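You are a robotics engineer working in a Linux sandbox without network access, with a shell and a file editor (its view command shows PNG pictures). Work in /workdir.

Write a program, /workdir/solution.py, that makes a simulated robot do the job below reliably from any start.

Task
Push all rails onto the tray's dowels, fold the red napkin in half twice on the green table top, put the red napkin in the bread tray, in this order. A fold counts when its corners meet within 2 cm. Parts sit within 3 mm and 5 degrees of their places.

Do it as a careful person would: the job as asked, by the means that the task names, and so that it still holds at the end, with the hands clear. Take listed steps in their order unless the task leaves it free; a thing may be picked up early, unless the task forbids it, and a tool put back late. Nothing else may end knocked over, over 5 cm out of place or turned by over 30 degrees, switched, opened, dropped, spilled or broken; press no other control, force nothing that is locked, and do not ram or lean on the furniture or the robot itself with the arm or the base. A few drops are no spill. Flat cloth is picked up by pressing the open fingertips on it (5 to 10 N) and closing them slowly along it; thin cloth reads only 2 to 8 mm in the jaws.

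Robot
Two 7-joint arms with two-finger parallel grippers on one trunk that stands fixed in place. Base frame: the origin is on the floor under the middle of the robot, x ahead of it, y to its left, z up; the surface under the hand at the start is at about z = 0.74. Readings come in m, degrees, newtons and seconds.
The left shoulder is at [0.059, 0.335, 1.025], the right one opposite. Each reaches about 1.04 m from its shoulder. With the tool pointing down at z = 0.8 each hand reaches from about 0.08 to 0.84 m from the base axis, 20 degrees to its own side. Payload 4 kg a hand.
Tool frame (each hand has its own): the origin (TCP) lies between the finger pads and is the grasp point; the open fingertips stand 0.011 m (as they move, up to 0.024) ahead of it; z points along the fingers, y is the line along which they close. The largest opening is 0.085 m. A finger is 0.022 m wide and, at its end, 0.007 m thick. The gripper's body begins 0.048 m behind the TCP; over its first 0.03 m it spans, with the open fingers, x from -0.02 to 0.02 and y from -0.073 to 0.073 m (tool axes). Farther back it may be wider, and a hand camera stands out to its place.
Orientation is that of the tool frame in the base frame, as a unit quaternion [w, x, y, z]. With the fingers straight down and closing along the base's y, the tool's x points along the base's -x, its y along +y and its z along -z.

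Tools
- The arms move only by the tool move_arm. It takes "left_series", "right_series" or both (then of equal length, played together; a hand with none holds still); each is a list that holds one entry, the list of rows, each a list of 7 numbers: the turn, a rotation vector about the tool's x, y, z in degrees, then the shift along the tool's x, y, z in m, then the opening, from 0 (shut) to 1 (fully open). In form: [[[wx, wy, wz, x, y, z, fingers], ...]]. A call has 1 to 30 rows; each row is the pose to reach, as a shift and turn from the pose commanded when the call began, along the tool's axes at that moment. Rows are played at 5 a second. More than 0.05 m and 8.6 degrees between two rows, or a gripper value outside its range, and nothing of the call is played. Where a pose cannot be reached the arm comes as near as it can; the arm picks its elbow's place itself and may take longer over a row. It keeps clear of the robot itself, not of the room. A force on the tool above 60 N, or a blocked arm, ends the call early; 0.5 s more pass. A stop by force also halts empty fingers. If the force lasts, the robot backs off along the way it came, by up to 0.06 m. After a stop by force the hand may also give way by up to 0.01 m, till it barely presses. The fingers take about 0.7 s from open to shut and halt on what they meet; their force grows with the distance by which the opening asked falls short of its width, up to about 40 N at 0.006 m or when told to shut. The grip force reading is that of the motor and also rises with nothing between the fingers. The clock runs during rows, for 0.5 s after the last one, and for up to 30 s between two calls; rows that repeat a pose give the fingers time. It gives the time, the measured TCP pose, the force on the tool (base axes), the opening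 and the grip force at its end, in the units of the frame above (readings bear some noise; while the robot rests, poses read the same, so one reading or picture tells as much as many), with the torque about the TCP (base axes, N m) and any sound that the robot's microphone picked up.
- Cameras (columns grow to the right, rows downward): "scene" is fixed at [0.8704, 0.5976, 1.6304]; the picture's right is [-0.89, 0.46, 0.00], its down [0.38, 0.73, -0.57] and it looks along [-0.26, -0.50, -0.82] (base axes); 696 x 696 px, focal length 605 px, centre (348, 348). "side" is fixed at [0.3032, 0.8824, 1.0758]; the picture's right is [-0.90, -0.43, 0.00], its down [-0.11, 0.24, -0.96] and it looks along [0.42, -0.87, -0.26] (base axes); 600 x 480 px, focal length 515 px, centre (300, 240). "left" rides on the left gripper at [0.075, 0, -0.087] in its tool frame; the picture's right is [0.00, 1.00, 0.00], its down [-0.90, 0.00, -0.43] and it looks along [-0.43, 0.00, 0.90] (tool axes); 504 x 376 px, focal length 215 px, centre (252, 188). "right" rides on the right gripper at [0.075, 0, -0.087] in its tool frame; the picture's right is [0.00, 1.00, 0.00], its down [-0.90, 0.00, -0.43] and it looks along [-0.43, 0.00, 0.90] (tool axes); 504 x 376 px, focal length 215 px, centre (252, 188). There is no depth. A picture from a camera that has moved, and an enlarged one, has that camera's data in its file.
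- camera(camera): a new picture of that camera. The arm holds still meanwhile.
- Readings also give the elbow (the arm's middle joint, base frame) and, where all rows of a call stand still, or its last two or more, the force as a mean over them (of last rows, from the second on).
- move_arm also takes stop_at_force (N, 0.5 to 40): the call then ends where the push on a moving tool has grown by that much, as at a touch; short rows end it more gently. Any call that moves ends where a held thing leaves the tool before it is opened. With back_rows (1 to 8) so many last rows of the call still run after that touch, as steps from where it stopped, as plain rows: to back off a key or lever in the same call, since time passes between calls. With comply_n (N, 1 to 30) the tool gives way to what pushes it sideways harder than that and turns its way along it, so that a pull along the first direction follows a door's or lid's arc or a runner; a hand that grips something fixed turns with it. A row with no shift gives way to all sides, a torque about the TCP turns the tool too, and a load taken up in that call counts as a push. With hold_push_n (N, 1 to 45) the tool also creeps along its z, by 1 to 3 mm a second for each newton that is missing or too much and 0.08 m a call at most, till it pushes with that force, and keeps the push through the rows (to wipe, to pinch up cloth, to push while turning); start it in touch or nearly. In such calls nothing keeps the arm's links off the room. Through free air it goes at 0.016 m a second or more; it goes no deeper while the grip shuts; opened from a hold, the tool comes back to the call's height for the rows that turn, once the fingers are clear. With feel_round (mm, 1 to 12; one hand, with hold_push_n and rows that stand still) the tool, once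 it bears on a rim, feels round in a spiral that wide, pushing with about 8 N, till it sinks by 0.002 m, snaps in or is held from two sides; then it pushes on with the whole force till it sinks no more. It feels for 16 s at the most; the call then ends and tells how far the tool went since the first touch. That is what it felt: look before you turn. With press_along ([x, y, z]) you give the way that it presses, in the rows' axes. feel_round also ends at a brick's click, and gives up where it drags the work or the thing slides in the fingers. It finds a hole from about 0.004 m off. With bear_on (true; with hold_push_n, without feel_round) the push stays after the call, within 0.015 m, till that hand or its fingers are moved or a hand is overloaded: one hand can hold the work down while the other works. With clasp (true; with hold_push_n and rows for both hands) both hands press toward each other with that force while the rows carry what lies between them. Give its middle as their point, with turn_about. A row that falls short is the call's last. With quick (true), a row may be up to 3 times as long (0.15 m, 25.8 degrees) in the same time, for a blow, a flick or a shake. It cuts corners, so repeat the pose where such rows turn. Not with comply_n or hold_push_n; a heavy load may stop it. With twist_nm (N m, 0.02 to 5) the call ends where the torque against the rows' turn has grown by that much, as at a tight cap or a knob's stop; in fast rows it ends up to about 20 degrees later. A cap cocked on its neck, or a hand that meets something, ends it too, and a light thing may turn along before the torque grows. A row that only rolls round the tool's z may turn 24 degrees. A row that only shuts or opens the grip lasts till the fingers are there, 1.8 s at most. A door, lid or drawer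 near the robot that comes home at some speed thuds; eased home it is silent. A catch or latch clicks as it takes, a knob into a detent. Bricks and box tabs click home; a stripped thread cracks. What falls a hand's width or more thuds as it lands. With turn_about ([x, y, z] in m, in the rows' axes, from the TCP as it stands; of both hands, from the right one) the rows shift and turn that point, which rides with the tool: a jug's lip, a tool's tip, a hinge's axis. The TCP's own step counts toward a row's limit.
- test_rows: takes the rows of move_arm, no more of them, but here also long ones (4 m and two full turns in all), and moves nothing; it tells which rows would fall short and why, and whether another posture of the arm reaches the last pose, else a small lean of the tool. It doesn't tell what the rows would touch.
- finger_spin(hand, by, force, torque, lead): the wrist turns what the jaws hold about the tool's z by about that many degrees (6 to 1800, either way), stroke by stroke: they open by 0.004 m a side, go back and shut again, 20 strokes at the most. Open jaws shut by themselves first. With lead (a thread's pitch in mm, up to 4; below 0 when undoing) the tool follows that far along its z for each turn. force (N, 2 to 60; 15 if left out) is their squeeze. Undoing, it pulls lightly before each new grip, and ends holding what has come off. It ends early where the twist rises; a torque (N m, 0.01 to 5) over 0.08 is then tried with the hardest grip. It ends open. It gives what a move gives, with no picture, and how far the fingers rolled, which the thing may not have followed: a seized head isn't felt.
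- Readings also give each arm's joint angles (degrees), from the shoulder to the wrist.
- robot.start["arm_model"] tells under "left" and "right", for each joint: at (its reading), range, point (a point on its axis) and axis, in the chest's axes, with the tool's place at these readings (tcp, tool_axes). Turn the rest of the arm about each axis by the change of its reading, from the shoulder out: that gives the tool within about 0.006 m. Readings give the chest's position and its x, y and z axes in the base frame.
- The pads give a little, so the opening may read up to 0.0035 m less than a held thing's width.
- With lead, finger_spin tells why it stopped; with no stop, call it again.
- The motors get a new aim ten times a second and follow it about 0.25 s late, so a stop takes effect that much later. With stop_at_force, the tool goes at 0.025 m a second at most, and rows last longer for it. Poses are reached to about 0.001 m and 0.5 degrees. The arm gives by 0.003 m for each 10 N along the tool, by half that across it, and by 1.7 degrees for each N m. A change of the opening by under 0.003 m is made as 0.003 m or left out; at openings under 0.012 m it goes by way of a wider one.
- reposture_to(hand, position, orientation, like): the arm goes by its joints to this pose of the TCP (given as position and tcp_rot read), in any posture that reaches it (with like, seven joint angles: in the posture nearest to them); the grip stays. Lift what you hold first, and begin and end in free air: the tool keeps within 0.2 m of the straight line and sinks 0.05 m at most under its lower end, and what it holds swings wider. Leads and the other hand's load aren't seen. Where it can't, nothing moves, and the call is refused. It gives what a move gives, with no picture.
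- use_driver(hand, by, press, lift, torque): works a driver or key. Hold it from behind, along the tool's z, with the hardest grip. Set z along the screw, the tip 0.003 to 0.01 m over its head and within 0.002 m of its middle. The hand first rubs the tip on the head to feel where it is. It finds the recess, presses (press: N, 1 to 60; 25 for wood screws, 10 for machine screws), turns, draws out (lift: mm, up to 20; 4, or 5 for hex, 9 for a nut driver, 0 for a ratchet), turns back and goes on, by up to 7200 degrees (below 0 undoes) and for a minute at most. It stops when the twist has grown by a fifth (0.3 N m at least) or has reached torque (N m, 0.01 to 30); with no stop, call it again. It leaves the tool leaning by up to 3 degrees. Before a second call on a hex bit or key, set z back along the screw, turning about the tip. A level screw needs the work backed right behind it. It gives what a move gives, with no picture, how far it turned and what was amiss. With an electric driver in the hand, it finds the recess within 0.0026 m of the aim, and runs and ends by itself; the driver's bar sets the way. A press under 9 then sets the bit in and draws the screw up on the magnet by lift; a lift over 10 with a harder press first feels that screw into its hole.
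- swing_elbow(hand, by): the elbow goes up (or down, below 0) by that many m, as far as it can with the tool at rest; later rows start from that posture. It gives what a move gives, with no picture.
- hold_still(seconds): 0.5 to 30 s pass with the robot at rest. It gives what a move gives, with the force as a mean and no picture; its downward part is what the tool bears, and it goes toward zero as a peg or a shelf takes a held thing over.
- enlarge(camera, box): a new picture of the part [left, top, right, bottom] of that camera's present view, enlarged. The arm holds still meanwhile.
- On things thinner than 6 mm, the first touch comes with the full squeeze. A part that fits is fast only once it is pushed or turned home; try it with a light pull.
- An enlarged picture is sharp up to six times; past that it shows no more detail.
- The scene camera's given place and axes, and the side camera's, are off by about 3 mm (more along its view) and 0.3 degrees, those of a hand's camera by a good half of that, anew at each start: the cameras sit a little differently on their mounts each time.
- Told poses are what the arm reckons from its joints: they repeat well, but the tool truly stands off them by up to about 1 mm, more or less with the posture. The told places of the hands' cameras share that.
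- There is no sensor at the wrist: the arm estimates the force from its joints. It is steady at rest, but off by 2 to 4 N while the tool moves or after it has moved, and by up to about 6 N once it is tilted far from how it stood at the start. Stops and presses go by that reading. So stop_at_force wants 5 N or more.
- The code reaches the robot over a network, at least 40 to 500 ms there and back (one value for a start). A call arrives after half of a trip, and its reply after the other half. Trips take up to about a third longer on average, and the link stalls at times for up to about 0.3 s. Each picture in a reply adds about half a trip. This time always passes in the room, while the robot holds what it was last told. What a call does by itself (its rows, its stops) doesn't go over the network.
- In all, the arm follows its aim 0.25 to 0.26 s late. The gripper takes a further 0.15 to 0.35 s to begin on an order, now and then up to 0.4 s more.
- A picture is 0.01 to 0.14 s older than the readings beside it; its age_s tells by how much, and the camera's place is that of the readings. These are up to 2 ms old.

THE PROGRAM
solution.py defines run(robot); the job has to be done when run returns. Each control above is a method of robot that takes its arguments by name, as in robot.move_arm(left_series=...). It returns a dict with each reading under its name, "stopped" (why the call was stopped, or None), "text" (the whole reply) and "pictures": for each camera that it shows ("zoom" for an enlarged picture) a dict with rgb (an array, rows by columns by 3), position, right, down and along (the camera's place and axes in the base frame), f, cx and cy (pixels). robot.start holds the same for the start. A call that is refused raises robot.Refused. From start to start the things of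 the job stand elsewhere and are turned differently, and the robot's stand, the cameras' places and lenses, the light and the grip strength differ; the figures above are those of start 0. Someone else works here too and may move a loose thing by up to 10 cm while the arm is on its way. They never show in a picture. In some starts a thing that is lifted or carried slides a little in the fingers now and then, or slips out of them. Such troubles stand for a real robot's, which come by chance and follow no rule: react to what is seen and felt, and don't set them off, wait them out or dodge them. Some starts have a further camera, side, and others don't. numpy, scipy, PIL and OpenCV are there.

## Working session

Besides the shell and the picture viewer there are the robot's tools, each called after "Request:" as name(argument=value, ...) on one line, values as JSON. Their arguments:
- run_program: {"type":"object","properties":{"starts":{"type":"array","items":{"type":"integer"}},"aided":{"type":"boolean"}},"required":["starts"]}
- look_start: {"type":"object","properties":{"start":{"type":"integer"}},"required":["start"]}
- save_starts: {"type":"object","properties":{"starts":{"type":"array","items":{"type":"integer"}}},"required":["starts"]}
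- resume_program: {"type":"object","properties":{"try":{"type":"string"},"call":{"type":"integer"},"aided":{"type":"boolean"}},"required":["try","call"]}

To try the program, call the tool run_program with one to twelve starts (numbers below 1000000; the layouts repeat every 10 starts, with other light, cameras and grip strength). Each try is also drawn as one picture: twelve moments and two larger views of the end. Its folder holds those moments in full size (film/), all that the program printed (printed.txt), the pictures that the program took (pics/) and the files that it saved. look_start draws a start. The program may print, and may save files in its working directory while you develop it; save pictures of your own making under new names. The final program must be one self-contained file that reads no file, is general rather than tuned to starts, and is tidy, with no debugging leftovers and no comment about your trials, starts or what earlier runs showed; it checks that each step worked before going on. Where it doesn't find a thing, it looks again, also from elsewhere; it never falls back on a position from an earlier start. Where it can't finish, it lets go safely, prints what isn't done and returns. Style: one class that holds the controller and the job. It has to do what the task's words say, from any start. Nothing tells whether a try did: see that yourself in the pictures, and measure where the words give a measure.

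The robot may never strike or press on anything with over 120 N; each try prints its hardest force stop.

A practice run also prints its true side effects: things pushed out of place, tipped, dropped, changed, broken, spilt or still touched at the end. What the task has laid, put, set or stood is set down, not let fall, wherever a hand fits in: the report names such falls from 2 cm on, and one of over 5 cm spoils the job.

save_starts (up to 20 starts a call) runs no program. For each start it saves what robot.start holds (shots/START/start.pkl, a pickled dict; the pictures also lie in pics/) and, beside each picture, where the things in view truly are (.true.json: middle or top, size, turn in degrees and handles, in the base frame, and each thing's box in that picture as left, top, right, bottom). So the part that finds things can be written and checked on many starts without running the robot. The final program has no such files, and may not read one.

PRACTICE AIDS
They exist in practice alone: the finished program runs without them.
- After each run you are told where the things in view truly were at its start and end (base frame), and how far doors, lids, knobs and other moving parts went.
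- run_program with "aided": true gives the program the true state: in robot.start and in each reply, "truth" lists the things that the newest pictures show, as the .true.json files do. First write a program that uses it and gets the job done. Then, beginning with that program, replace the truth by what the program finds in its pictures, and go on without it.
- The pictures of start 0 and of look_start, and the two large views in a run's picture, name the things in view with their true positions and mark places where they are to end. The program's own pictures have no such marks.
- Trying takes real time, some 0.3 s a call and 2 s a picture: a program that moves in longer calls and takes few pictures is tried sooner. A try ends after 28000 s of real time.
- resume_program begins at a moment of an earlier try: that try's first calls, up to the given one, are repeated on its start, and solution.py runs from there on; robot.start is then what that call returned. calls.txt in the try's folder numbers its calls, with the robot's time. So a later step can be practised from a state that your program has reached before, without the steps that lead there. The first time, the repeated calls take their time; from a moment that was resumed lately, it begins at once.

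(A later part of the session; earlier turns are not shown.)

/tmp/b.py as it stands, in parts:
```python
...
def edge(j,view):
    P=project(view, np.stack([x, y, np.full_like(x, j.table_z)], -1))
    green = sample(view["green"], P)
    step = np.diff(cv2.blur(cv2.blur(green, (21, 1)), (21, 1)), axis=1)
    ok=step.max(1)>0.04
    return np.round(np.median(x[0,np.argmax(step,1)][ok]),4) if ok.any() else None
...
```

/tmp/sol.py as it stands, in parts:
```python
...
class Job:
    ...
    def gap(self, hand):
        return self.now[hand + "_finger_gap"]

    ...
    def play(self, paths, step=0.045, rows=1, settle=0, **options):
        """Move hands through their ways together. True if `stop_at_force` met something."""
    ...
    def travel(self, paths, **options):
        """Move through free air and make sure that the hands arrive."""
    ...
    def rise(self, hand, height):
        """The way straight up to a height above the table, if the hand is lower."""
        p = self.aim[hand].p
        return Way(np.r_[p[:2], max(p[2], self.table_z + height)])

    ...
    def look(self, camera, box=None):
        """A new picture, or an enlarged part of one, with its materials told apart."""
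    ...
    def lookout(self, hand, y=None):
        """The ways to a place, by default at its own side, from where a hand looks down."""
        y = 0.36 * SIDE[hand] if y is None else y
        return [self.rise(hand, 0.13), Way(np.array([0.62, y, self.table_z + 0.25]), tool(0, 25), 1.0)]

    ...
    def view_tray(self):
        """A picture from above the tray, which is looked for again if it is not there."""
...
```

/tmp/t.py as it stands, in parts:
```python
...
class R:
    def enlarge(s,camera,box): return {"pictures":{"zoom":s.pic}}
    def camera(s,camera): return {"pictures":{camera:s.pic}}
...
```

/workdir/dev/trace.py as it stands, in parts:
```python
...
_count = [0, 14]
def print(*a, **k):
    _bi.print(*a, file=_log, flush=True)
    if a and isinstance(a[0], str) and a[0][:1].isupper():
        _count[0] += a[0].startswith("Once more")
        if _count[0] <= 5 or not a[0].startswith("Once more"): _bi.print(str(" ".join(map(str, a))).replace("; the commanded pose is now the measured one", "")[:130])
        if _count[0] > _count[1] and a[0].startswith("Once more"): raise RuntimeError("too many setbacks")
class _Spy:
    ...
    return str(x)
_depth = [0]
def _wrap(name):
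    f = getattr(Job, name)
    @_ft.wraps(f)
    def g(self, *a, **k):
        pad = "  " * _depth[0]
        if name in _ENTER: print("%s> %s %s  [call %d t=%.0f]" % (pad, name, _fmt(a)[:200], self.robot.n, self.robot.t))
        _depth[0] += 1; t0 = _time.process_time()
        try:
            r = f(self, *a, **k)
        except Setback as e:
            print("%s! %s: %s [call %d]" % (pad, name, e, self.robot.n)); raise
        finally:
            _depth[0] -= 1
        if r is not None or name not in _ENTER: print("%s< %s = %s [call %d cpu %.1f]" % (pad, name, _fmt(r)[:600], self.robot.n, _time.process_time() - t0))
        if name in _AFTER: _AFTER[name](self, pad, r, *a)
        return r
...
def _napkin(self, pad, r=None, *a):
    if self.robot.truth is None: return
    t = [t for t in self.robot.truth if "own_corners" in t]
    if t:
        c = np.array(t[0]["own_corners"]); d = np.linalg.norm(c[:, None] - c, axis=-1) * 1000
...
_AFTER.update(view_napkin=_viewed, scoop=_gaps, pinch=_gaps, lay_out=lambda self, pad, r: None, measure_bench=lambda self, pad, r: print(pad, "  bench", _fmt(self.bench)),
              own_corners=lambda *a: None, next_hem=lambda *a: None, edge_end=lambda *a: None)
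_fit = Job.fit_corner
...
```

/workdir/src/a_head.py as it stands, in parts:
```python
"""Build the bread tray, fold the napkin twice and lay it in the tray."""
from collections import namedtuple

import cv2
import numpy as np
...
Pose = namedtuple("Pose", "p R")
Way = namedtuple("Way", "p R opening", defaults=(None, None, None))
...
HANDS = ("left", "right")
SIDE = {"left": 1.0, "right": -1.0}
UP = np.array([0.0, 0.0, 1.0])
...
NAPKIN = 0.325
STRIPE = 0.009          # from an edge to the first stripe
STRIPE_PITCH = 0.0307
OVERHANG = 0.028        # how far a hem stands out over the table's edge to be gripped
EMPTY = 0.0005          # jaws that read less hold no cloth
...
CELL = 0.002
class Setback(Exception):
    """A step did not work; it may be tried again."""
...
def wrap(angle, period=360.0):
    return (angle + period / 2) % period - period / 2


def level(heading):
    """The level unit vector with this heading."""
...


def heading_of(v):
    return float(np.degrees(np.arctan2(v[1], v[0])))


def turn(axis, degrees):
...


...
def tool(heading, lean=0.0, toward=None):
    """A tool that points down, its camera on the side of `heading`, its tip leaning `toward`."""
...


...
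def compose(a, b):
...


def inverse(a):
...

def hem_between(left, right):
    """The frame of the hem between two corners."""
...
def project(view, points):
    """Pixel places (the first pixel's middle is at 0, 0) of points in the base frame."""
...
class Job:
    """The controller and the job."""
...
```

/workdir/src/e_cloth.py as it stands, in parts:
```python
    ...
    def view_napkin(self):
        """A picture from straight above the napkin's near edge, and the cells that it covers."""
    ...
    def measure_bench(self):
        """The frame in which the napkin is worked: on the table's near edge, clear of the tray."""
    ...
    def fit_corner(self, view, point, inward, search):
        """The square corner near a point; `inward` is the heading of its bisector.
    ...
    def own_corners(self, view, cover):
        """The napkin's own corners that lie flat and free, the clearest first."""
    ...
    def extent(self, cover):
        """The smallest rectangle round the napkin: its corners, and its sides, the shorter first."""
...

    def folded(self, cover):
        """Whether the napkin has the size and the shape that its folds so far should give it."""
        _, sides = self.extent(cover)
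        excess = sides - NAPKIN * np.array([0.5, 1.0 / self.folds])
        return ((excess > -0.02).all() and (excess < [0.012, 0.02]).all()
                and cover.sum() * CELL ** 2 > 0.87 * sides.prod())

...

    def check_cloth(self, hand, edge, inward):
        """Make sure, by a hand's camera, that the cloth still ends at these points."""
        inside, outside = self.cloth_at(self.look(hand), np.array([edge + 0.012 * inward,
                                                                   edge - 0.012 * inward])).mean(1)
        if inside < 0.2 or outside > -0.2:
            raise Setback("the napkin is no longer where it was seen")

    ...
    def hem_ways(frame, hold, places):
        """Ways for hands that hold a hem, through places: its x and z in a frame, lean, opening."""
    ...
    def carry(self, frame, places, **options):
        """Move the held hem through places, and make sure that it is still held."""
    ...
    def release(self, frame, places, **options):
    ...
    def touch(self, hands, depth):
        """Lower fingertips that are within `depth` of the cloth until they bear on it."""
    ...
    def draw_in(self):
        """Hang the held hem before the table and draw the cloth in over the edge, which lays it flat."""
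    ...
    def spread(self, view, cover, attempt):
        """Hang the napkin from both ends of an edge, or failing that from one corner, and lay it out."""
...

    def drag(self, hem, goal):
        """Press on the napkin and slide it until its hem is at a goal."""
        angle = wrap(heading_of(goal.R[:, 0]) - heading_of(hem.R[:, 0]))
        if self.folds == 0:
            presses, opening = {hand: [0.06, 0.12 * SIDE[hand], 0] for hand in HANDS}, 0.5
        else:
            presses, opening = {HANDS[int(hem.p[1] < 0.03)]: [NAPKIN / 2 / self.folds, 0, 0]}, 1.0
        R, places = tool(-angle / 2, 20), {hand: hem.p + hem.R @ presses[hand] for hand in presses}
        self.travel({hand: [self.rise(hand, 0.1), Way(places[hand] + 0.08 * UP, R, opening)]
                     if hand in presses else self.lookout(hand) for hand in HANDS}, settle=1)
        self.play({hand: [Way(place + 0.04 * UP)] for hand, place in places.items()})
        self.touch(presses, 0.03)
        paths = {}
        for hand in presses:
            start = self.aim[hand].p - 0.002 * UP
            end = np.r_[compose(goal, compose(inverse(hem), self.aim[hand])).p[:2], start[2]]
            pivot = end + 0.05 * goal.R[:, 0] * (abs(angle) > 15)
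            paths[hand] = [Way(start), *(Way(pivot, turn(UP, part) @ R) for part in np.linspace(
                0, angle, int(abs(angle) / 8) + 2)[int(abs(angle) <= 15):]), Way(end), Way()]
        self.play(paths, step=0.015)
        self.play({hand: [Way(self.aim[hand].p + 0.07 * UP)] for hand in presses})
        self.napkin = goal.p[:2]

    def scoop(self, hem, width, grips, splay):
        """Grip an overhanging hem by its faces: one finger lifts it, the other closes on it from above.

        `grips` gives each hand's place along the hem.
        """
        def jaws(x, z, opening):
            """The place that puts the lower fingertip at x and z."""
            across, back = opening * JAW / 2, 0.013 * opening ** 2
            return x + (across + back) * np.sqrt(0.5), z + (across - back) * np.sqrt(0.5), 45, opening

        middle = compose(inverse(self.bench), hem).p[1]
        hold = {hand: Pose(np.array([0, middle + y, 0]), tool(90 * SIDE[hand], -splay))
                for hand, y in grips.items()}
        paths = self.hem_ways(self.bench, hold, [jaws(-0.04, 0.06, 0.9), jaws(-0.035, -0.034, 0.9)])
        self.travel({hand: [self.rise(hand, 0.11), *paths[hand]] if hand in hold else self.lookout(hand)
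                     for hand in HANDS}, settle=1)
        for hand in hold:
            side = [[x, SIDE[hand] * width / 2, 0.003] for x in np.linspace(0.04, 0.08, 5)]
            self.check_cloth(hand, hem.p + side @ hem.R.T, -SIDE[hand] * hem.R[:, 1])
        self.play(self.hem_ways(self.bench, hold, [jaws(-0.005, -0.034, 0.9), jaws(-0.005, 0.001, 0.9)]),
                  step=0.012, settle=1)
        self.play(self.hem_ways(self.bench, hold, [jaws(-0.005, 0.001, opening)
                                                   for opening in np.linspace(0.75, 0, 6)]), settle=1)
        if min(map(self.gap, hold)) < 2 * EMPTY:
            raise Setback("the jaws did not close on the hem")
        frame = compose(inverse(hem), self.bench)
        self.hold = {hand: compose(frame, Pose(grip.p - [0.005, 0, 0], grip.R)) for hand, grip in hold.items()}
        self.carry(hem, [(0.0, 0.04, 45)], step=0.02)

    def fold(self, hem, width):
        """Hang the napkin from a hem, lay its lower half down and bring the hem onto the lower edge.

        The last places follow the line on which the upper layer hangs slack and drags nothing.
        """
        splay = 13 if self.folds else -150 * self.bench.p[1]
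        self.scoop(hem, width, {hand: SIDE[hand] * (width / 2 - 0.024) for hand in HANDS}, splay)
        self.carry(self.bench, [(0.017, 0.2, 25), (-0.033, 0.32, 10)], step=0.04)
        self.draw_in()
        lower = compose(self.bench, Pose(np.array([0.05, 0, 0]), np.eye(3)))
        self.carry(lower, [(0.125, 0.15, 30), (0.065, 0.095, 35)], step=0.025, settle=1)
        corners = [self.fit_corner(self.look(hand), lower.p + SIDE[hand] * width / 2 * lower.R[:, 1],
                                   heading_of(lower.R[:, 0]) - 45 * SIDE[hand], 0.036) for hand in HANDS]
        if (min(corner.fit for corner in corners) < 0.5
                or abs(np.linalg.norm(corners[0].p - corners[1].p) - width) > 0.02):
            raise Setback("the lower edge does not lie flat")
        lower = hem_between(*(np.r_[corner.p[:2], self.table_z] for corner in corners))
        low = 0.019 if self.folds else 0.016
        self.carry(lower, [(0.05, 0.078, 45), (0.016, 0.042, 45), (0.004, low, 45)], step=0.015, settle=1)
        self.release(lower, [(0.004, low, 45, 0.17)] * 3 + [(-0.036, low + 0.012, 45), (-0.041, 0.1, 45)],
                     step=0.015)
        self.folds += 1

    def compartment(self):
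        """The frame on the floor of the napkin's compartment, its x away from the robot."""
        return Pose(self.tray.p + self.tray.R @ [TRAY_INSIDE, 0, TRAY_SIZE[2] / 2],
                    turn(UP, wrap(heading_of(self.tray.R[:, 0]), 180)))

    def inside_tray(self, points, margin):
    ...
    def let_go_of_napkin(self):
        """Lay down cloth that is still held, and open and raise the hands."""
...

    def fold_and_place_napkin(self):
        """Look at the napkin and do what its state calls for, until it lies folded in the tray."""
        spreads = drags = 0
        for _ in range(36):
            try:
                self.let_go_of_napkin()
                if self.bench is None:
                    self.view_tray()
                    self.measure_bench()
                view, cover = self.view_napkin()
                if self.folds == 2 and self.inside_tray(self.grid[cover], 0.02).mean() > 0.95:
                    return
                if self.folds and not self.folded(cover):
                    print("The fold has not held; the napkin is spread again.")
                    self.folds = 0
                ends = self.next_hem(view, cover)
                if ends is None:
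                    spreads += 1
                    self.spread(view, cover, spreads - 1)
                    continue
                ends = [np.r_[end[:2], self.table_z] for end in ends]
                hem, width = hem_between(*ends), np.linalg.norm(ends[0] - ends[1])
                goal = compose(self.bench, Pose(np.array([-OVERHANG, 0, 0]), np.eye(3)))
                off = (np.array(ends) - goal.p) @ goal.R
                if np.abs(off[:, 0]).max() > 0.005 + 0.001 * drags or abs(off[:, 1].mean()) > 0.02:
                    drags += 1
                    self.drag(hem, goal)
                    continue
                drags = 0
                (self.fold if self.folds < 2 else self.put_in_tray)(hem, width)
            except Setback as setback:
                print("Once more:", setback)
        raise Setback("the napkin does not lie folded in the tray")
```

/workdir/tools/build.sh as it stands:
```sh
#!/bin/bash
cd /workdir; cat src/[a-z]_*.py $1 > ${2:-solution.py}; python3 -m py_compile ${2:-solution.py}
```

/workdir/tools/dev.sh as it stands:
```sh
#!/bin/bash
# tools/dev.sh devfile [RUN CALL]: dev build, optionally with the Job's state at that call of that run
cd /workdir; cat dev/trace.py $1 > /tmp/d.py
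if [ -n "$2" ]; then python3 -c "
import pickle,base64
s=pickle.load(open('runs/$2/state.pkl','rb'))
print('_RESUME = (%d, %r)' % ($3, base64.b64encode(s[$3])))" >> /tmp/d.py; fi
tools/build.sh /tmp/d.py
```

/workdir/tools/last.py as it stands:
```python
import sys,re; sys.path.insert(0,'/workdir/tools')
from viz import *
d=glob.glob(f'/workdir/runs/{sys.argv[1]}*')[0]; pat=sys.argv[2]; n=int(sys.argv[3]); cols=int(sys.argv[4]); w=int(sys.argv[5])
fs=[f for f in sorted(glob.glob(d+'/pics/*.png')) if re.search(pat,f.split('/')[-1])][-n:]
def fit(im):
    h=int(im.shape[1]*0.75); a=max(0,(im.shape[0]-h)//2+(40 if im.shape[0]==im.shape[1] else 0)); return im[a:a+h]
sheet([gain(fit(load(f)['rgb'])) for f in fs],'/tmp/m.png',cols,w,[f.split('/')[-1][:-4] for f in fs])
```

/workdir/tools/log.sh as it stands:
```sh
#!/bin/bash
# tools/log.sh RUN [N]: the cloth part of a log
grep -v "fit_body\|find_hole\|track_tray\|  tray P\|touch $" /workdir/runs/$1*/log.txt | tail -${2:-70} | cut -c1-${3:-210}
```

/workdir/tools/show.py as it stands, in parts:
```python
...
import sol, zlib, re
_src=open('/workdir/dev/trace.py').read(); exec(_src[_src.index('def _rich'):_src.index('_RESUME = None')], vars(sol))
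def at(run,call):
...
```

View /tmp/m.png

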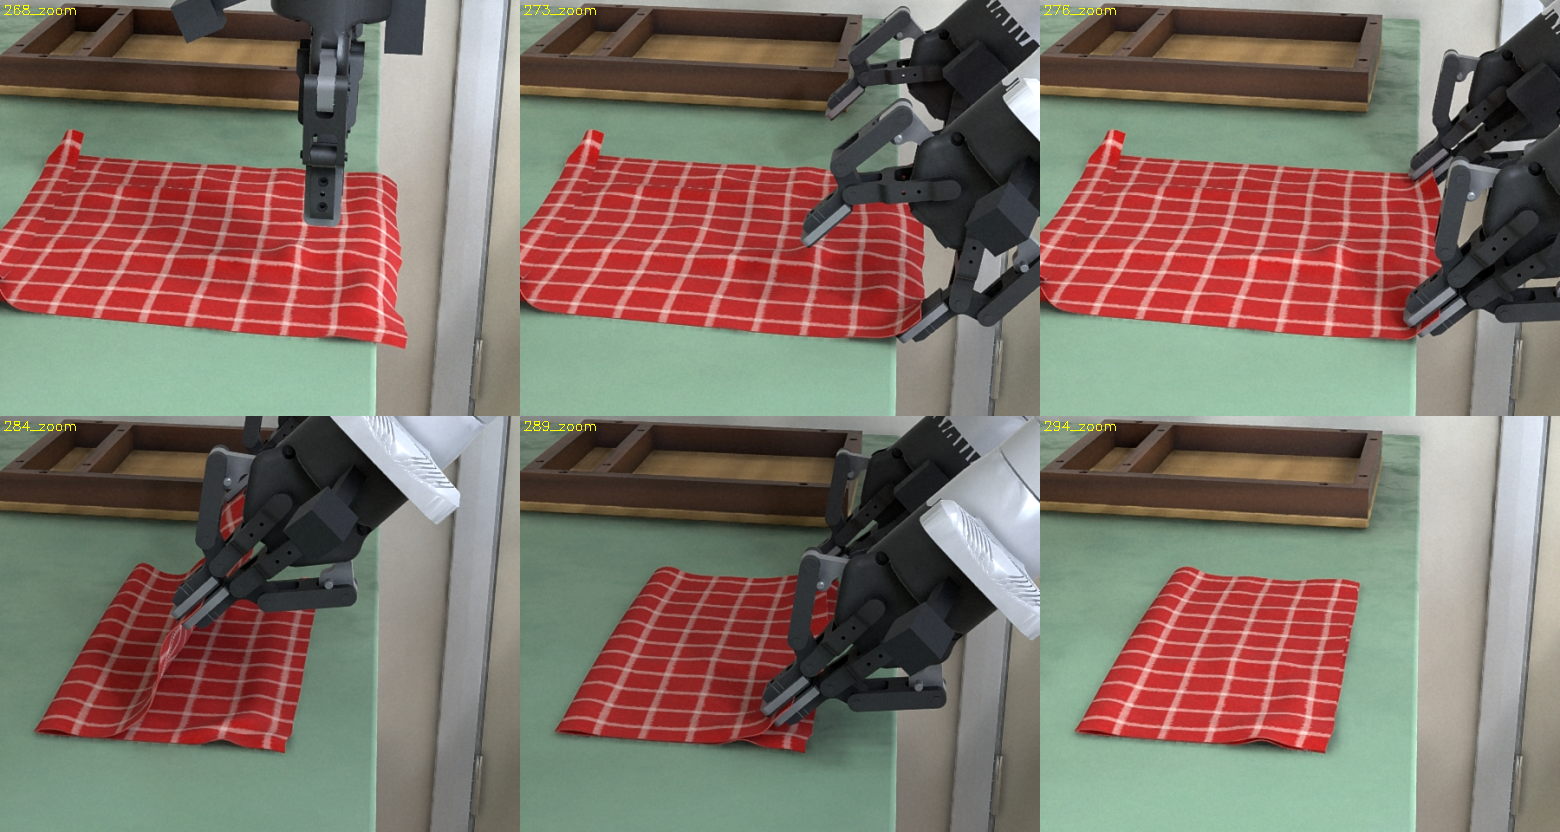

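```bash
cd /workdir
python3 - <<'E'
import re
p='/workdir/src/e_cloth.py'; s=open(p).read()
def rep(a,b):
    global s
    assert s.count(a)==1,a
    s=s.replace(a,b)
a=s.index('    def folded(self, cover):'); b=s.index('    def check_cloth(')
s=s[:a]+'''    def lies_open(self, view, cover):
        """Whether the napkin lies spread out, with both corners of its near hem flat and free."""
        corners = self.own_corners(view, cover) if self.in_shape(cover, 0) else []
        for left, right in permutations(corners, 2):
            heading = heading_of(left.p - right.p) - 90
            if (abs(np.linalg.norm(left.p - right.p) - NAPKIN) < 0.015 and abs(heading) < 45
                    and abs(wrap(left.inward + 45 - heading)) < 15
                    and abs(wrap(right.inward - 45 - heading)) < 15):
                return True
        return False

    def in_shape(self, cover, folds):
        """Whether the napkin has the size and the shape that so many folds give it."""
        _, sides = self.extent(cover)
        least, most = np.transpose(SIDES[folds])
        return ((least < sides) & (sides < most)).all() and cover.sum() * CELL ** 2 > 0.85 * sides.prod()

    def next_hem(self, view, cover):
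        """The left and the right corner of the hem that is to be gripped next."""
        box, sides = self.extent(cover)
        longest = sides[0] + 0.04 if self.folds else sides[1] + 0.01
        hems = [(a, b) for a, b in permutations(box, 2) if np.linalg.norm(a - b) < longest
                and hem_between(a, b).R[:, 0] @ (box.mean(0) - a) > 0.05]
        ends = max(hems, key=lambda ends: hem_between(*ends).R[:, 0] @ level(20 * (self.folds == 1)))
        heading = heading_of(hem_between(*ends).R[:, 0])
        return np.array([[*self.fit_corner(view, end, heading - 45 * side, 0.012).p[:2], self.table_z]
                         for end, side in zip(ends, (1, -1))])

'''+s[b:]
a=s.index('    def drag(self'); b=s.index('    def scoop(')
s=s[:a]+'''    def drag(self, hem, x):
        """Press on the napkin and slide it until its hem lies along the table's edge, x inside it."""
        goal = compose(self.bench, Pose(np.array([x, 0, 0]), np.eye(3)))
        angle = wrap(heading_of(goal.R[:, 0]) - heading_of(hem.R[:, 0]))
        if self.folds == 0:
            presses, opening = {hand: [0.06, 0.12 * SIDE[hand], 0] for hand in HANDS}, 0.5
        else:
            ahead = 0.06 if x < 0 else NAPKIN / 2 / self.folds
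            presses, opening = {HANDS[int(hem.p[1] < 0.03)]: [ahead, 0, 0]}, 1.0
        R, places = tool(-angle / 2, 10), {hand: hem.p + hem.R @ presses[hand] for hand in presses}
        self.travel({hand: [self.rise(hand, 0.1), Way(places[hand] + 0.08 * UP, R, opening),
                            Way(places[hand] + 0.04 * UP)]
                     if hand in presses else self.lookout(hand) for hand in HANDS})
        self.touch(presses, 0.03)
        paths = {}
        for hand in presses:
            start = self.aim[hand].p - 0.002 * UP
            end = np.r_[compose(goal, compose(inverse(hem), self.aim[hand])).p[:2], start[2]]
            parts = np.linspace(0, angle, int(abs(angle) / 8) + 2)[int(self.folds == 0):]
            paths[hand] = [Way(start), *(Way(end, turn(UP, part) @ R) for part in parts), Way()]
        self.play(paths, step=0.015)
        self.play({hand: [Way(self.aim[hand].p + 0.07 * UP)] for hand in presses})
        self.napkin = goal.p[:2]

'''+s[b:]
rep('''[jaws(-0.04, 0.06, 0.9), jaws(-0.035, -0.034, 0.9)]''','''[jaws(-0.035, 0.06, 0.9), jaws(-0.03, -0.03, 0.9)]''')
rep('''        self.play(self.hem_ways(self.bench, hold, [jaws(-0.005, -0.034, 0.9), jaws(-0.005, 0.001, 0.9)]),
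                  step=0.012, settle=1)
        self.play(self.hem_ways(self.bench, hold, [jaws(-0.005, 0.001, opening)
                                                   for opening in np.linspace(0.75, 0, 6)]), settle=1)
''','''        under = [jaws(x, z, 0.9) for x, z in ((-0.001, -0.03), (-0.001, -0.002), (0.003, 0.003))]
        self.play(self.hem_ways(self.bench, hold, under), step=0.012, settle=1)
        self.play(self.hem_ways(self.bench, hold, [jaws(0.003, 0.003, opening)
                                                   for opening in np.linspace(0.75, 0, 6)]), settle=1)
''')
rep("Pose(grip.p - [0.005, 0, 0], grip.R))","Pose(grip.p + [0.003, 0, 0], grip.R))")
rep("np.array([0.05, 0, 0]), np.eye(3)))\n        self.carry(lower","np.array([0.043, 0, 0]), np.eye(3)))\n        self.carry(lower")
a=s.index('    def fold_and_place_napkin(')
s=s[:a]+'''    def fold_and_place_napkin(self):
        """Look at the napkin and do what its state calls for, until it lies folded in the tray."""
        spreads = 0
        for _ in range(45):
            try:
                self.let_go_of_napkin()
                if self.bench is None:
                    self.view_tray()
                    self.measure_bench()
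                view, cover = self.view_napkin()
                if self.folds == 2 and self.inside_tray(self.grid[cover], 0.02).mean() > 0.95:
                    return
                if self.folds is not None and not self.in_shape(cover, self.folds):
                    print("The napkin is out of shape; it is spread again.")
                    self.folds = None
                if self.folds is None and not self.lies_open(view, cover):
                    spreads += 1
                    self.spread(view, cover, spreads - 1)
                    continue
                self.folds = self.folds or 0
                ends = self.next_hem(view, cover)
                hem, width = hem_between(*ends), np.linalg.norm(ends[0] - ends[1])
                x, y, _ = ((ends - self.bench.p) @ self.bench.R).T
                if np.abs(x + OVERHANG - 0.001).max() < 0.006 and abs(y.mean()) < 0.02 and y[0] > y[1]:
                    (self.fold if self.folds < 2 else self.put_in_tray)(hem, width)
                elif x.min() > 0 and hem.R[:, 0] @ self.bench.R[:, 0] > np.cos(np.radians(15)):
                    self.drag(hem, -OVERHANG)
                else:
                    self.drag(hem, 0.035)
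            except Setback as setback:
                print("Once more:", setback)
        raise Setback("the napkin does not lie folded in the tray")
'''
open(p,'w').write(s)
p='/workdir/src/a_head.py'; s=open(p).read()
rep("from collections import namedtuple\n","from collections import namedtuple\nfrom itertools import permutations\n")
rep("OVERHANG = 0.028  ","OVERHANG = 0.019  ")
rep("STRIPE = 0.009 ","""SIDES = {               # the least and the most that its two sides measure after so many folds
    0: ((0.225, 0.34), (0.3, 0.35)),
    1: ((0.14, 0.177), (0.3, 0.345)),
    2: ((0.135, 0.175), (0.14, 0.183)),
}
STRIPE = 0.009 """)
rep("self.folds = 0\n","self.folds = None\n")
open(p,'w').write(s)
p='/workdir/dev/trace.py'; s=open(p).read()
rep('''        pad = "  " * _depth[0]
''','''        pad = "  " * _depth[0]
        _left[name] = _left.get(name, 999) - 1
        if _left[name] < 0: raise RuntimeError("dev limit on " + name)
''')
rep("_depth = [0]\n","_depth = [0]\n_left = dict(spread=4, drag=12, fold=5, put_in_tray=3)\n")
rep("own_corners=lambda *a: None,","lies_open=lambda *a: None, own_corners=lambda *a: None,")
open(p,'w').write(s)
E
cat > dev/cloth.py <<'E'
def _pic(job):
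    if "side" in job.robot.start["pictures"] or _SIDE:
        try:
            c = job.robot._side = getattr(job.robot, "_side_view", None) or job.robot.camera(camera="side")["pictures"]["side"]
            job.robot._side_view = c
            u = project({k: np.asarray(v) if k != "rgb" else v for k, v in c.items()}, np.array([0.58, 0.0, 0.8]))
            h = c["f"] * 0.22 / np.linalg.norm(np.array(c["position"]) - [0.58, 0, 0.8])
            job.robot.enlarge(camera="side", box=[int(max(0, u[0] - h)), int(max(0, u[1] - 0.75 * h)), int(min(599, u[0] + h)), int(min(479, u[1] + 0.75 * h))])
        except job.robot.Refused as e: print("no side", e)
_SIDE = True
_Spy._side_view = None
_carry = Job.carry
def _carry2(self, frame, places, **k):
    _carry(self, frame, places, **k); print("      carried", places[-1], "gaps", [self.gap(h) for h in HANDS], [self.now[h + "_ft_force"] for h in HANDS])
    if self.folds is not None and places[-1][1] < 0.05: _pic(self); _napkin(self, "    ")
Job.carry = _carry2
def _main(job):
    _count[1] = 4
    job.folds = _FOLDS if "_FOLDS" in globals() else job.folds
    job.fold_and_place_napkin()
E
(cat dev/cloth.py; echo '_FOLDS = None; _left["spread"] = 1') > /tmp/c.py; tools/dev.sh /tmp/c.py 038_start5 225
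```

```text
(no output)
```

Request:
resume_program(try="038_start5", call=225, aided=true)

```text
start 5: the program ran to its end; ended at 533 s after 89 calls; force stops 0; side effects: none; picture: runs/039_start5/film.png
truly, at the start (base frame, m): short tray rail middle [0.709, 0.079, 0.755], turned 175.0 degrees; short tray rail middle [0.717, 0.154, 0.755], turned 12.0 degrees; short tray rail middle [0.645, 0.233, 0.755], turned 3.0 degrees; long tray rail middle [0.736, 0.31, 0.755], turned -7.0 degrees; long tray rail middle [0.739, 0.38, 0.755], turned 176.0 degrees; red napkin middle [0.696, -0.08, 0.758], its own corners [[0.727, -0.055, 0.741], [0.767, -0.117, 0.759], [0.688, -0.214, 0.741], [0.616, 0.012, 0.741]], 32% lying open; green table top top [0.77, -0.08, 0.74], turned -90.0 degrees; bread tray inside top [0.675, -0.415, 0.752], turned -90.0 degrees; bread tray middle [0.71, -0.415, 0.758], turned -90.0 degrees
truly, at the end (base frame, m): short tray rail middle [0.553, -0.417, 0.767], turned 90.0 degrees; short tray rail middle [0.864, -0.418, 0.767], turned -90.0 degrees; short tray rail middle [0.794, -0.418, 0.767], turned -90.0 degrees; long tray rail middle [0.708, -0.543, 0.767], turned 0.0 degrees; long tray rail middle [0.709, -0.291, 0.767], turned 180.0 degrees; red napkin middle [0.698, -0.393, 0.76], its own corners [[0.716, -0.302, 0.802], [0.596, -0.344, 0.754], [0.594, -0.346, 0.754], [0.607, -0.353, 0.753]], 27% lying open; green table top top [0.77, -0.08, 0.74], turned -90.0 degrees; bread tray inside top [0.673, -0.417, 0.752], turned -90.0 degrees; bread tray middle [0.708, -0.417, 0.758], turned -90.0 degrees
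The napkin is out of shape; it is spread again.
Once more: the napkin is no longer where it was seen
Crash e RuntimeError("dev limit on " + name)
                        ^^^^^^^^^^^^^^^^^^^^^^^^^^^^^^^^^^^^^^^^^^
RuntimeError: dev 
END call 314 t 533.2
```

```bash
cd /workdir; tools/log.sh 039 100 200
```

```text
     gaps [0.0015, 0.0015] {left: P([0.0212 0.1319 0.    ]|[ 89.6   0.  180. ]), right: P([ 0.0194 -0.1322  0.    ]|[ -90.4    0.  -180. ])}
      carried (-0.033, 0.32, 10) gaps [0.0015, 0.0015] [[-0.6, 1.7, -1.0], [2.1, 1.1, 0.4]]
      carried (0.28, 0.11, 30) gaps [0.0015, 0.0015] [[-1.5, -0.8, -2.1], [1.8, -0.9, 2.0]]
      carried (0.065, 0.095, 35) gaps [0.0015, 0.0015] [[-1.8, -1.5, -1.3], [2.9, -1.5, 1.5]]
      lower corner ([0.5605 0.1629 0.742 ], -51.1878, 0.8988, 0.58845395)
       napkin [[614,157,850],[615,-157,850],[549,-159,745],[557,164,741]] open 0.5 pairs [123 124 314 323 339 343]
      lower corner ([ 0.5495 -0.1562  0.742 ], 42.8122, 0.9843, 0.84114844)
       napkin [[614,157,850],[615,-157,850],[549,-159,745],[557,164,741]] open 0.5 pairs [123 124 314 323 339 343]
      carried (0.004, 0.016, 45) gaps [0.0015, 0.0015] [[-0.8, -0.3, -0.8], [2.8, -0.7, 4.9]]
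       napkin [[567,160,766],[560,-154,768],[549,-159,746],[557,164,741]] open 0.51 pairs [ 25  27 314 319 320 323]
< view_napkin = (view, arr(440, 1000)) [call 251 cpu 0.1]
   sides [0.1595 0.3245] fill 0.98 folds 1
   napkin [[557,164,744],[548,-156,744],[549,-159,744],[557,164,741]] open 0.51 pairs [  3   3 320 320 323 323]
< next_hem = [[ 0.5484 -0.1589  0.74  ]
 [ 0.7068 -0.1643  0.74  ]] [call 251 cpu 0.0]
> drag (P([ 0.6276 -0.1616  0.74  ]|[88.  0.  0.]), 0.0350)  [call 251 t=404]
< view_napkin = (view, arr(440, 1000)) [call 258 cpu 0.1]
   sides [0.1625 0.3222] fill 0.95 folds 1
   napkin [[848,96,744],[532,64,744],[529,64,743],[848,97,741]] open 0.5 pairs [  3   3 317 317 320 320]
< next_hem = [[ 0.5289  0.0632  0.74  ]
 [ 0.5425 -0.0963  0.74  ]] [call 258 cpu 0.0]
> drag (P([ 0.5357 -0.0166  0.74  ]|[4.9 0.  0. ]), -0.0190)  [call 258 t=420]
< view_napkin = (view, arr(440, 1000)) [call 264 cpu 0.1]
   sides [0.1612 0.3195] fill 0.97 folds 1
   napkin [[798,95,744],[480,79,735],[478,79,732],[797,96,741]] open 0.5 pairs [  3   3 317 318 319 320]
< next_hem = [[ 0.4777  0.0777  0.74  ]
 [ 0.4805 -0.0802  0.74  ]] [call 264 cpu 0.0]
> fold (P([ 0.4791 -0.0012  0.74  ]|[1. 0. 0.]), 0.1579)  [call 264 t=430]
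  > scoop (P([ 0.4791 -0.0012  0.74  ]|[1. 0. 0.]), 0.1579, {left: 0.0549, right: -0.0549}, 13)  [call 264 t=430]
      carried (0.0, 0.04, 45) gaps [0.002, 0.002] [[-1.3, -0.2, -1.7], [1.9, -1.2, 1.8]]
       napkin [[791,88,744],[484,75,799],[484,75,797],[790,89,741]] open 0.48 pairs [  2   3 311 311 311 312]
     gaps [0.002, 0.002] {left: P([0.024  0.0545 0.    ]|[ 88.8  13.  180. ]), right: P([ 0.0217 -0.0554  0.    ]|[ -91.2   13.  -180. ])}
      carried (-0.033, 0.32, 10) gaps [0.002, 0.002] [[-1.3, 0.0, -1.1], [1.8, -0.2, 0.2]]
      carried (0.28, 0.11, 30) gaps [0.002, 0.002] [[-1.0, 0.1, -0.4], [0.6, -1.8, 3.5]]
      carried (0.065, 0.095, 35) gaps [0.002, 0.002] [[-1.4, -1.0, -0.2], [3.6, -1.0, 2.2]]
      lower corner ([0.5782 0.1018 0.742 ], -55.1878, 0.7448, 0.03621107)
       napkin [[577,98,741],[617,76,856],[617,76,855],[572,93,744]] open 0.24 pairs [  1   7 120 121 122 123]
      lower corner ([ 0.5597 -0.0551  0.742 ], 34.8122, 0.9083, -0.13135877)
       napkin [[577,98,741],[617,76,856],[617,76,855],[572,93,744]] open 0.24 pairs [  1   7 120 121 122 123]
      carried (0.004, 0.019, 45) gaps [0.002, 0.002] [[-1.3, -0.1, -1.1], [1.8, -1.0, 4.2]]
       napkin [[577,98,741],[588,98,777],[588,98,776],[573,93,747]] open 0.24 pairs [ 1  8 33 33 36 37]
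< view_napkin = (view, arr(440, 1000)) [call 281 cpu 0.1]
   sides [0.1669 0.1701] fill 0.95 folds 2
   napkin [[577,98,741],[563,107,744],[563,105,743],[572,93,743]] open 0.27 pairs [ 2  7 15 15 16 16]
< next_hem = [[ 0.5616  0.106   0.74  ]
 [ 0.5388 -0.0527  0.74  ]] [call 281 cpu 0.0]
> drag (P([0.5502 0.0267 0.74  ]|[-8.2  0.   0. ]), -0.0190)  [call 281 t=462]
< view_napkin = (view, arr(440, 1000)) [call 287 cpu 0.1]
   sides [0.164 0.168] fill 0.99 folds 2
   napkin [[496,76,741],[481,82,741],[481,80,741],[492,70,742]] open 0.26 pairs [ 2  7 14 15 16 16]
< next_hem = [[ 0.48   0.081  0.74 ]
 [ 0.478 -0.079  0.74 ]] [call 287 cpu 0.0]
> put_in_tray (P([0.479 0.001 0.74 ]|[-0.7  0.   0. ]), 0.1600)  [call 287 t=473]
  > scoop (P([0.479 0.001 0.74 ]|[-0.7  0.   0. ]), 0.1600, {right: 0.0200}, 0)  [call 287 t=473]
      carried (0.0, 0.04, 45) gaps [0.0852, 0.002] [[-1.3, 0.0, -0.6], [1.0, -2.4, 2.2]]
       napkin [[489,77,740],[481,80,788],[479,76,785],[494,69,779]] open 0.25 pairs [ 5 17 19 40 46 48]
     gaps [0.0852, 0.002] {right: P([0.0228 0.0202 0.    ]|[-89.5   0.  180. ])}
      carried (0.08, 0.21, 15) gaps [0.0852, 0.002] [[-0.4, 0.1, -0.2], [1.2, -1.6, 0.4]]
      carried (0.062, 0.2, 15) gaps [0.0852, 0.002] [[-0.5, -0.1, -0.3], [0.8, -1.3, 2.3]]
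  > lay_packet (P([ 0.6731 -0.4157  0.752 ]|[-0.  0.  0.]))  [call 296 t=489]
      carried (0.062, 0.15, 15) gaps [0.0852, 0.002] [[-0.5, -0.3, -0.1], [1.0, -1.1, 0.7]]
      carried (-0.073, 0.018, 32) gaps [0.0852, 0.002] [[-1.0, 0.0, 0.0], [1.2, -0.8, 2.2]]
       napkin [[707,-274,794],[607,-335,780],[604,-338,778],[614,-347,773]] open 0.27 pairs [  4  14  15 117 120 122]
< view_napkin = (view, arr(440, 1000)) [call 302 cpu 0.1]
   sides [0.2097 0.2207] fill 0.74 folds 2
   napkin [[707,-274,794],[598,-337,755],[596,-340,755],[607,-349,754]] open 0.28 pairs [  3  14  15 131 131 134]
The napkin is out of shape; it is spread again.
< lies_open = False [call 302 cpu 0.0]
> spread (view, arr(440, 1000), 0)  [call 302 t=500]
  < own_corners = (([ 0.596 -0.335  0.742], -41.9327, 0.9042, 0.53058255)) [call 302 cpu 0.1]
  < edge_end = ([ 0.762 -0.482  0.74 ], 107.369484, 0.0000, 0.0000) [call 302 cpu 0.0]
  > pinch (right, ([ 0.762 -0.482  0.74 ], 107.369484, 0.0000, 0.0000))  [call 303 t=502]
     gaps [0.0852, 0.0032] {}
  > pinch (left, ([ 0.596 -0.335  0.742], -41.9327, 0.9042, 0.53058255))  [call 308 t=518]
  ! pinch: the napkin is no longer where it was seen [call 310]
! spread: the napkin is no longer where it was seen [call 310]
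Once more: the napkin is no longer where it was seen
< view_napkin = (view, arr(440, 1000)) [call 314 cpu 0.1]
   sides [0.1945 0.2089] fill 0.77 folds None
   napkin [[716,-302,802],[596,-344,754],[594,-346,754],[607,-353,753]] open 0.27 pairs [  2  14  14 129 135 138]
< lies_open = False [call 314 cpu 0.0]
Crash e RuntimeError("dev limit on " + name)
                        ^^^^^^^^^^^^^^^^^^^^^^^^^^^^^^^^^^^^^^^^^^
RuntimeError: dev limit on spread

Traceback (most recent call last):
  File "solution.py", line 1602, in run
    _main(job)
    ~~~~~^^^^^
  File "solution.py", line 1629, in _main
    job.fold_and_place_napkin()
    ~~~~~~~~~~~~~~~~~~~~~~~~~^^
  File "solution.py", line 1465, in fold_and_place_napkin
    self.spread(view, cover, spreads - 1)
    ~~~~~~~~~~~^^^^^^^^^^^^^^^^^^^^^^^^^^
  File "solution.py", line 1536, in g
    if _left[name] < 0: raise RuntimeError("dev limit on " + name)
                        ^^^^^^^^^^^^^^^^^^^^^^^^^^^^^^^^^^^^^^^^^^
RuntimeError: dev limit on spread
END call 314 t 533.2
```

```bash
cd /workdir && ls runs/039_start5/pics | grep png | tr '\n' ' '; python3 tools/last.py 039 '(left|right|zoom)' 30 6 330
```

```text
264_right.png 266_right.png 273_right.png 275_left.png 276_right.png 281_side.png 282_zoom.png 286_left.png 287_right.png 289_zoom.png 293_right.png 300_right.png 307_right.png 309_left.png 310_right.png 314_zoom.png 319_left.png 320_right.png 322_zoom.png 325_right.png 331_right.png 334_right.png 338_zoom.png 341_right.png 344_zoom.png 347_right.png 351_right.png 356_left.png 361_right.png 
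```

View /tmp/m.png

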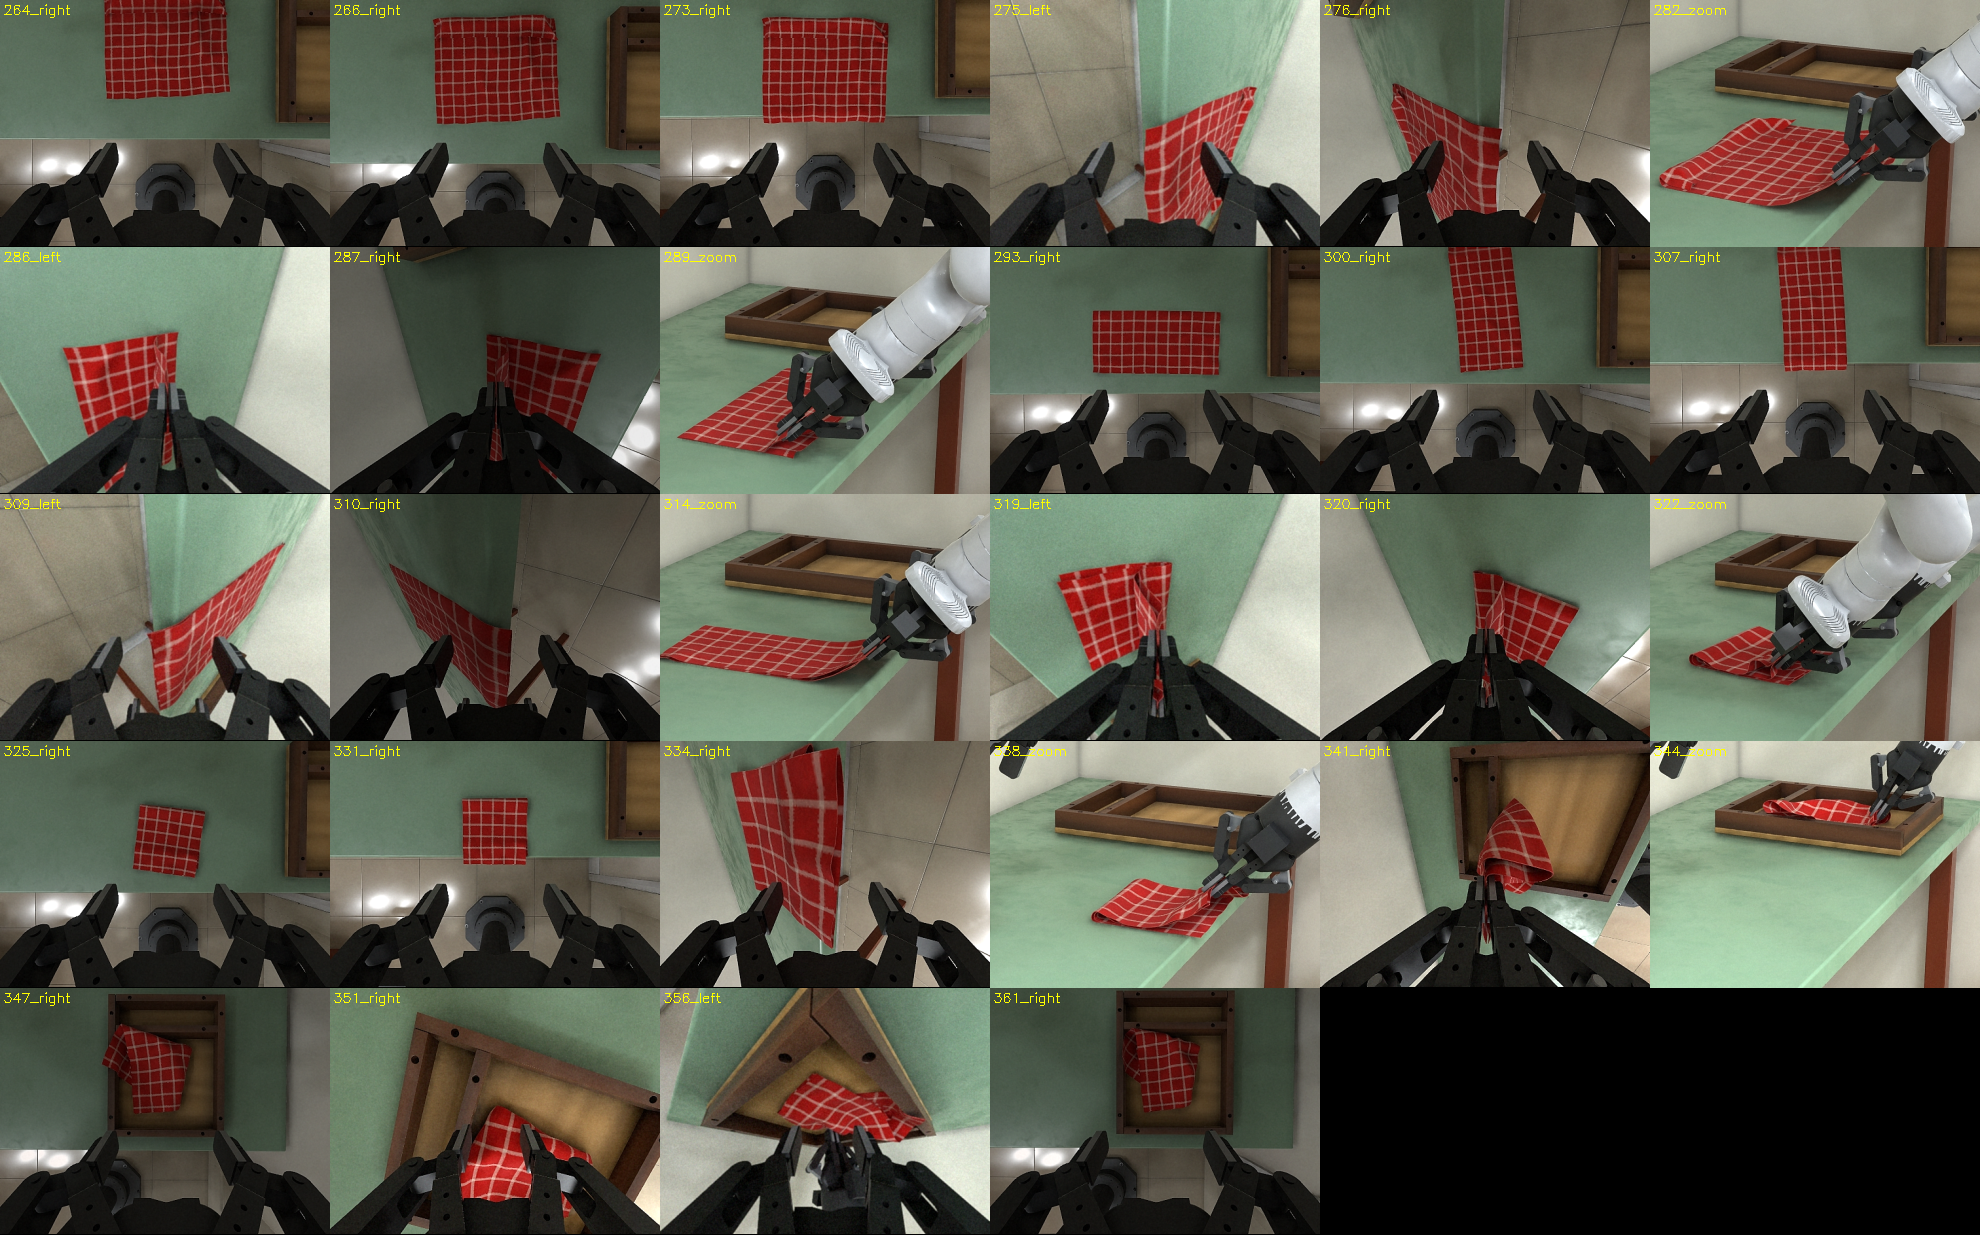

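```bash
cd /workdir
python3 - <<'E'
p='/workdir/src/e_cloth.py'; s=open(p).read()
def rep(a,b):
    global s
    assert s.count(a)==1,a
    s=s.replace(a,b)
a=s.index('    def fold(self'); b=s.index('    def compartment(')
s=s[:a]+'''    def lower_hem(self, guess, width, search):
        """The frame of the hem that lies on the table below the held one, by both hands' cameras."""
        corners = [self.fit_corner(self.look(hand), guess.p + SIDE[hand] * width / 2 * guess.R[:, 1],
                                   heading_of(guess.R[:, 0]) - 45 * SIDE[hand], search) for hand in HANDS]
        if (min(corner.fit for corner in corners) < 0.5
                or abs(np.linalg.norm(corners[0].p - corners[1].p) - width) > 0.02):
            raise Setback("the lower edge does not lie flat")
        return hem_between(*(np.r_[corner.p[:2], self.table_z] for corner in corners))

    def fold(self, hem, width):
        """Hang the napkin from a hem, lay its lower half down and bring the hem onto the lower edge.

        The way back follows the line on which the upper layer hangs slack and drags nothing.
        """
        splay = 13 if self.folds else -150 * self.bench.p[1]
        self.scoop(hem, width, {hand: SIDE[hand] * (width / 2 - 0.024) for hand in HANDS}, splay)
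        self.carry(self.bench, [(0.017, 0.2, 25), (-0.033, 0.32, 10)], step=0.04)
        self.draw_in()
        lower = compose(self.bench, Pose(np.array([0.06, 0, 0]), np.eye(3)))
        self.carry(lower, [(0.135, 0.15, 10)], step=0.025, settle=1)
        lower = self.lower_hem(lower, width, 0.042)
        self.carry(lower, [(0.115, 0.145, 25), (0.065, 0.095, 35)], step=0.025, settle=1)
        lower = self.lower_hem(lower, width, 0.021)
        low = 0.019 if self.folds else 0.016
        self.carry(lower, [(0.05, 0.078, 45), (0.016, 0.042, 45), (0.004, low, 45)], step=0.015, settle=1)
        self.release(lower, [(0.004, low, 45, 0.17)] * 3 + [(-0.036, low + 0.012, 45), (-0.041, 0.1, 45)],
                     step=0.015)
        self.folds += 1

'''+s[b:]
open(p,'w').write(s)
E
(cat dev/cloth.py; echo '_left["spread"] = 0') > /tmp/c.py; tools/dev.sh /tmp/c.py 039_start5 263
```

```text
(no output)
```

Request:
resume_program(try="039_start5", call=263, aided=true)

```text
start 5: the program ran to its end; ended at 519 s after 49 calls; force stops 0; side effects: none; picture: runs/040_start5/film.png
truly, at the start (base frame, m): short tray rail middle [0.709, 0.079, 0.755], turned 175.0 degrees; short tray rail middle [0.717, 0.154, 0.755], turned 12.0 degrees; short tray rail middle [0.645, 0.233, 0.755], turned 3.0 degrees; long tray rail middle [0.736, 0.31, 0.755], turned -7.0 degrees; long tray rail middle [0.739, 0.38, 0.755], turned 176.0 degrees; red napkin middle [0.696, -0.08, 0.758], its own corners [[0.727, -0.055, 0.741], [0.767, -0.117, 0.759], [0.688, -0.214, 0.741], [0.616, 0.012, 0.741]], 32% lying open; green table top top [0.77, -0.08, 0.74], turned -90.0 degrees; bread tray inside top [0.675, -0.415, 0.752], turned -90.0 degrees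; bread tray middle [0.71, -0.415, 0.758], turned -90.0 degrees
truly, at the end (base frame, m): short tray rail middle [0.553, -0.417, 0.767], turned 90.0 degrees; short tray rail middle [0.864, -0.418, 0.767], turned -90.0 degrees; short tray rail middle [0.793, -0.418, 0.767], turned -90.0 degrees; long tray rail middle [0.708, -0.543, 0.767], turned 0.0 degrees; long tray rail middle [0.709, -0.291, 0.767], turned 180.0 degrees; red napkin middle [0.675, -0.41, 0.755], its own corners [[0.591, -0.343, 0.753], [0.595, -0.332, 0.758], [0.595, -0.332, 0.757], [0.586, -0.346, 0.755]], 26% lying open; green table top top [0.77, -0.08, 0.74], turned -90.0 degrees; bread tray inside top [0.673, -0.417, 0.752], turned -90.0 degrees; bread tray middle [0.708, -0.417, 0.758], turned -90.0 degrees
Once more: the napkin is no longer where it was seen
END call 312 t 518.5
```

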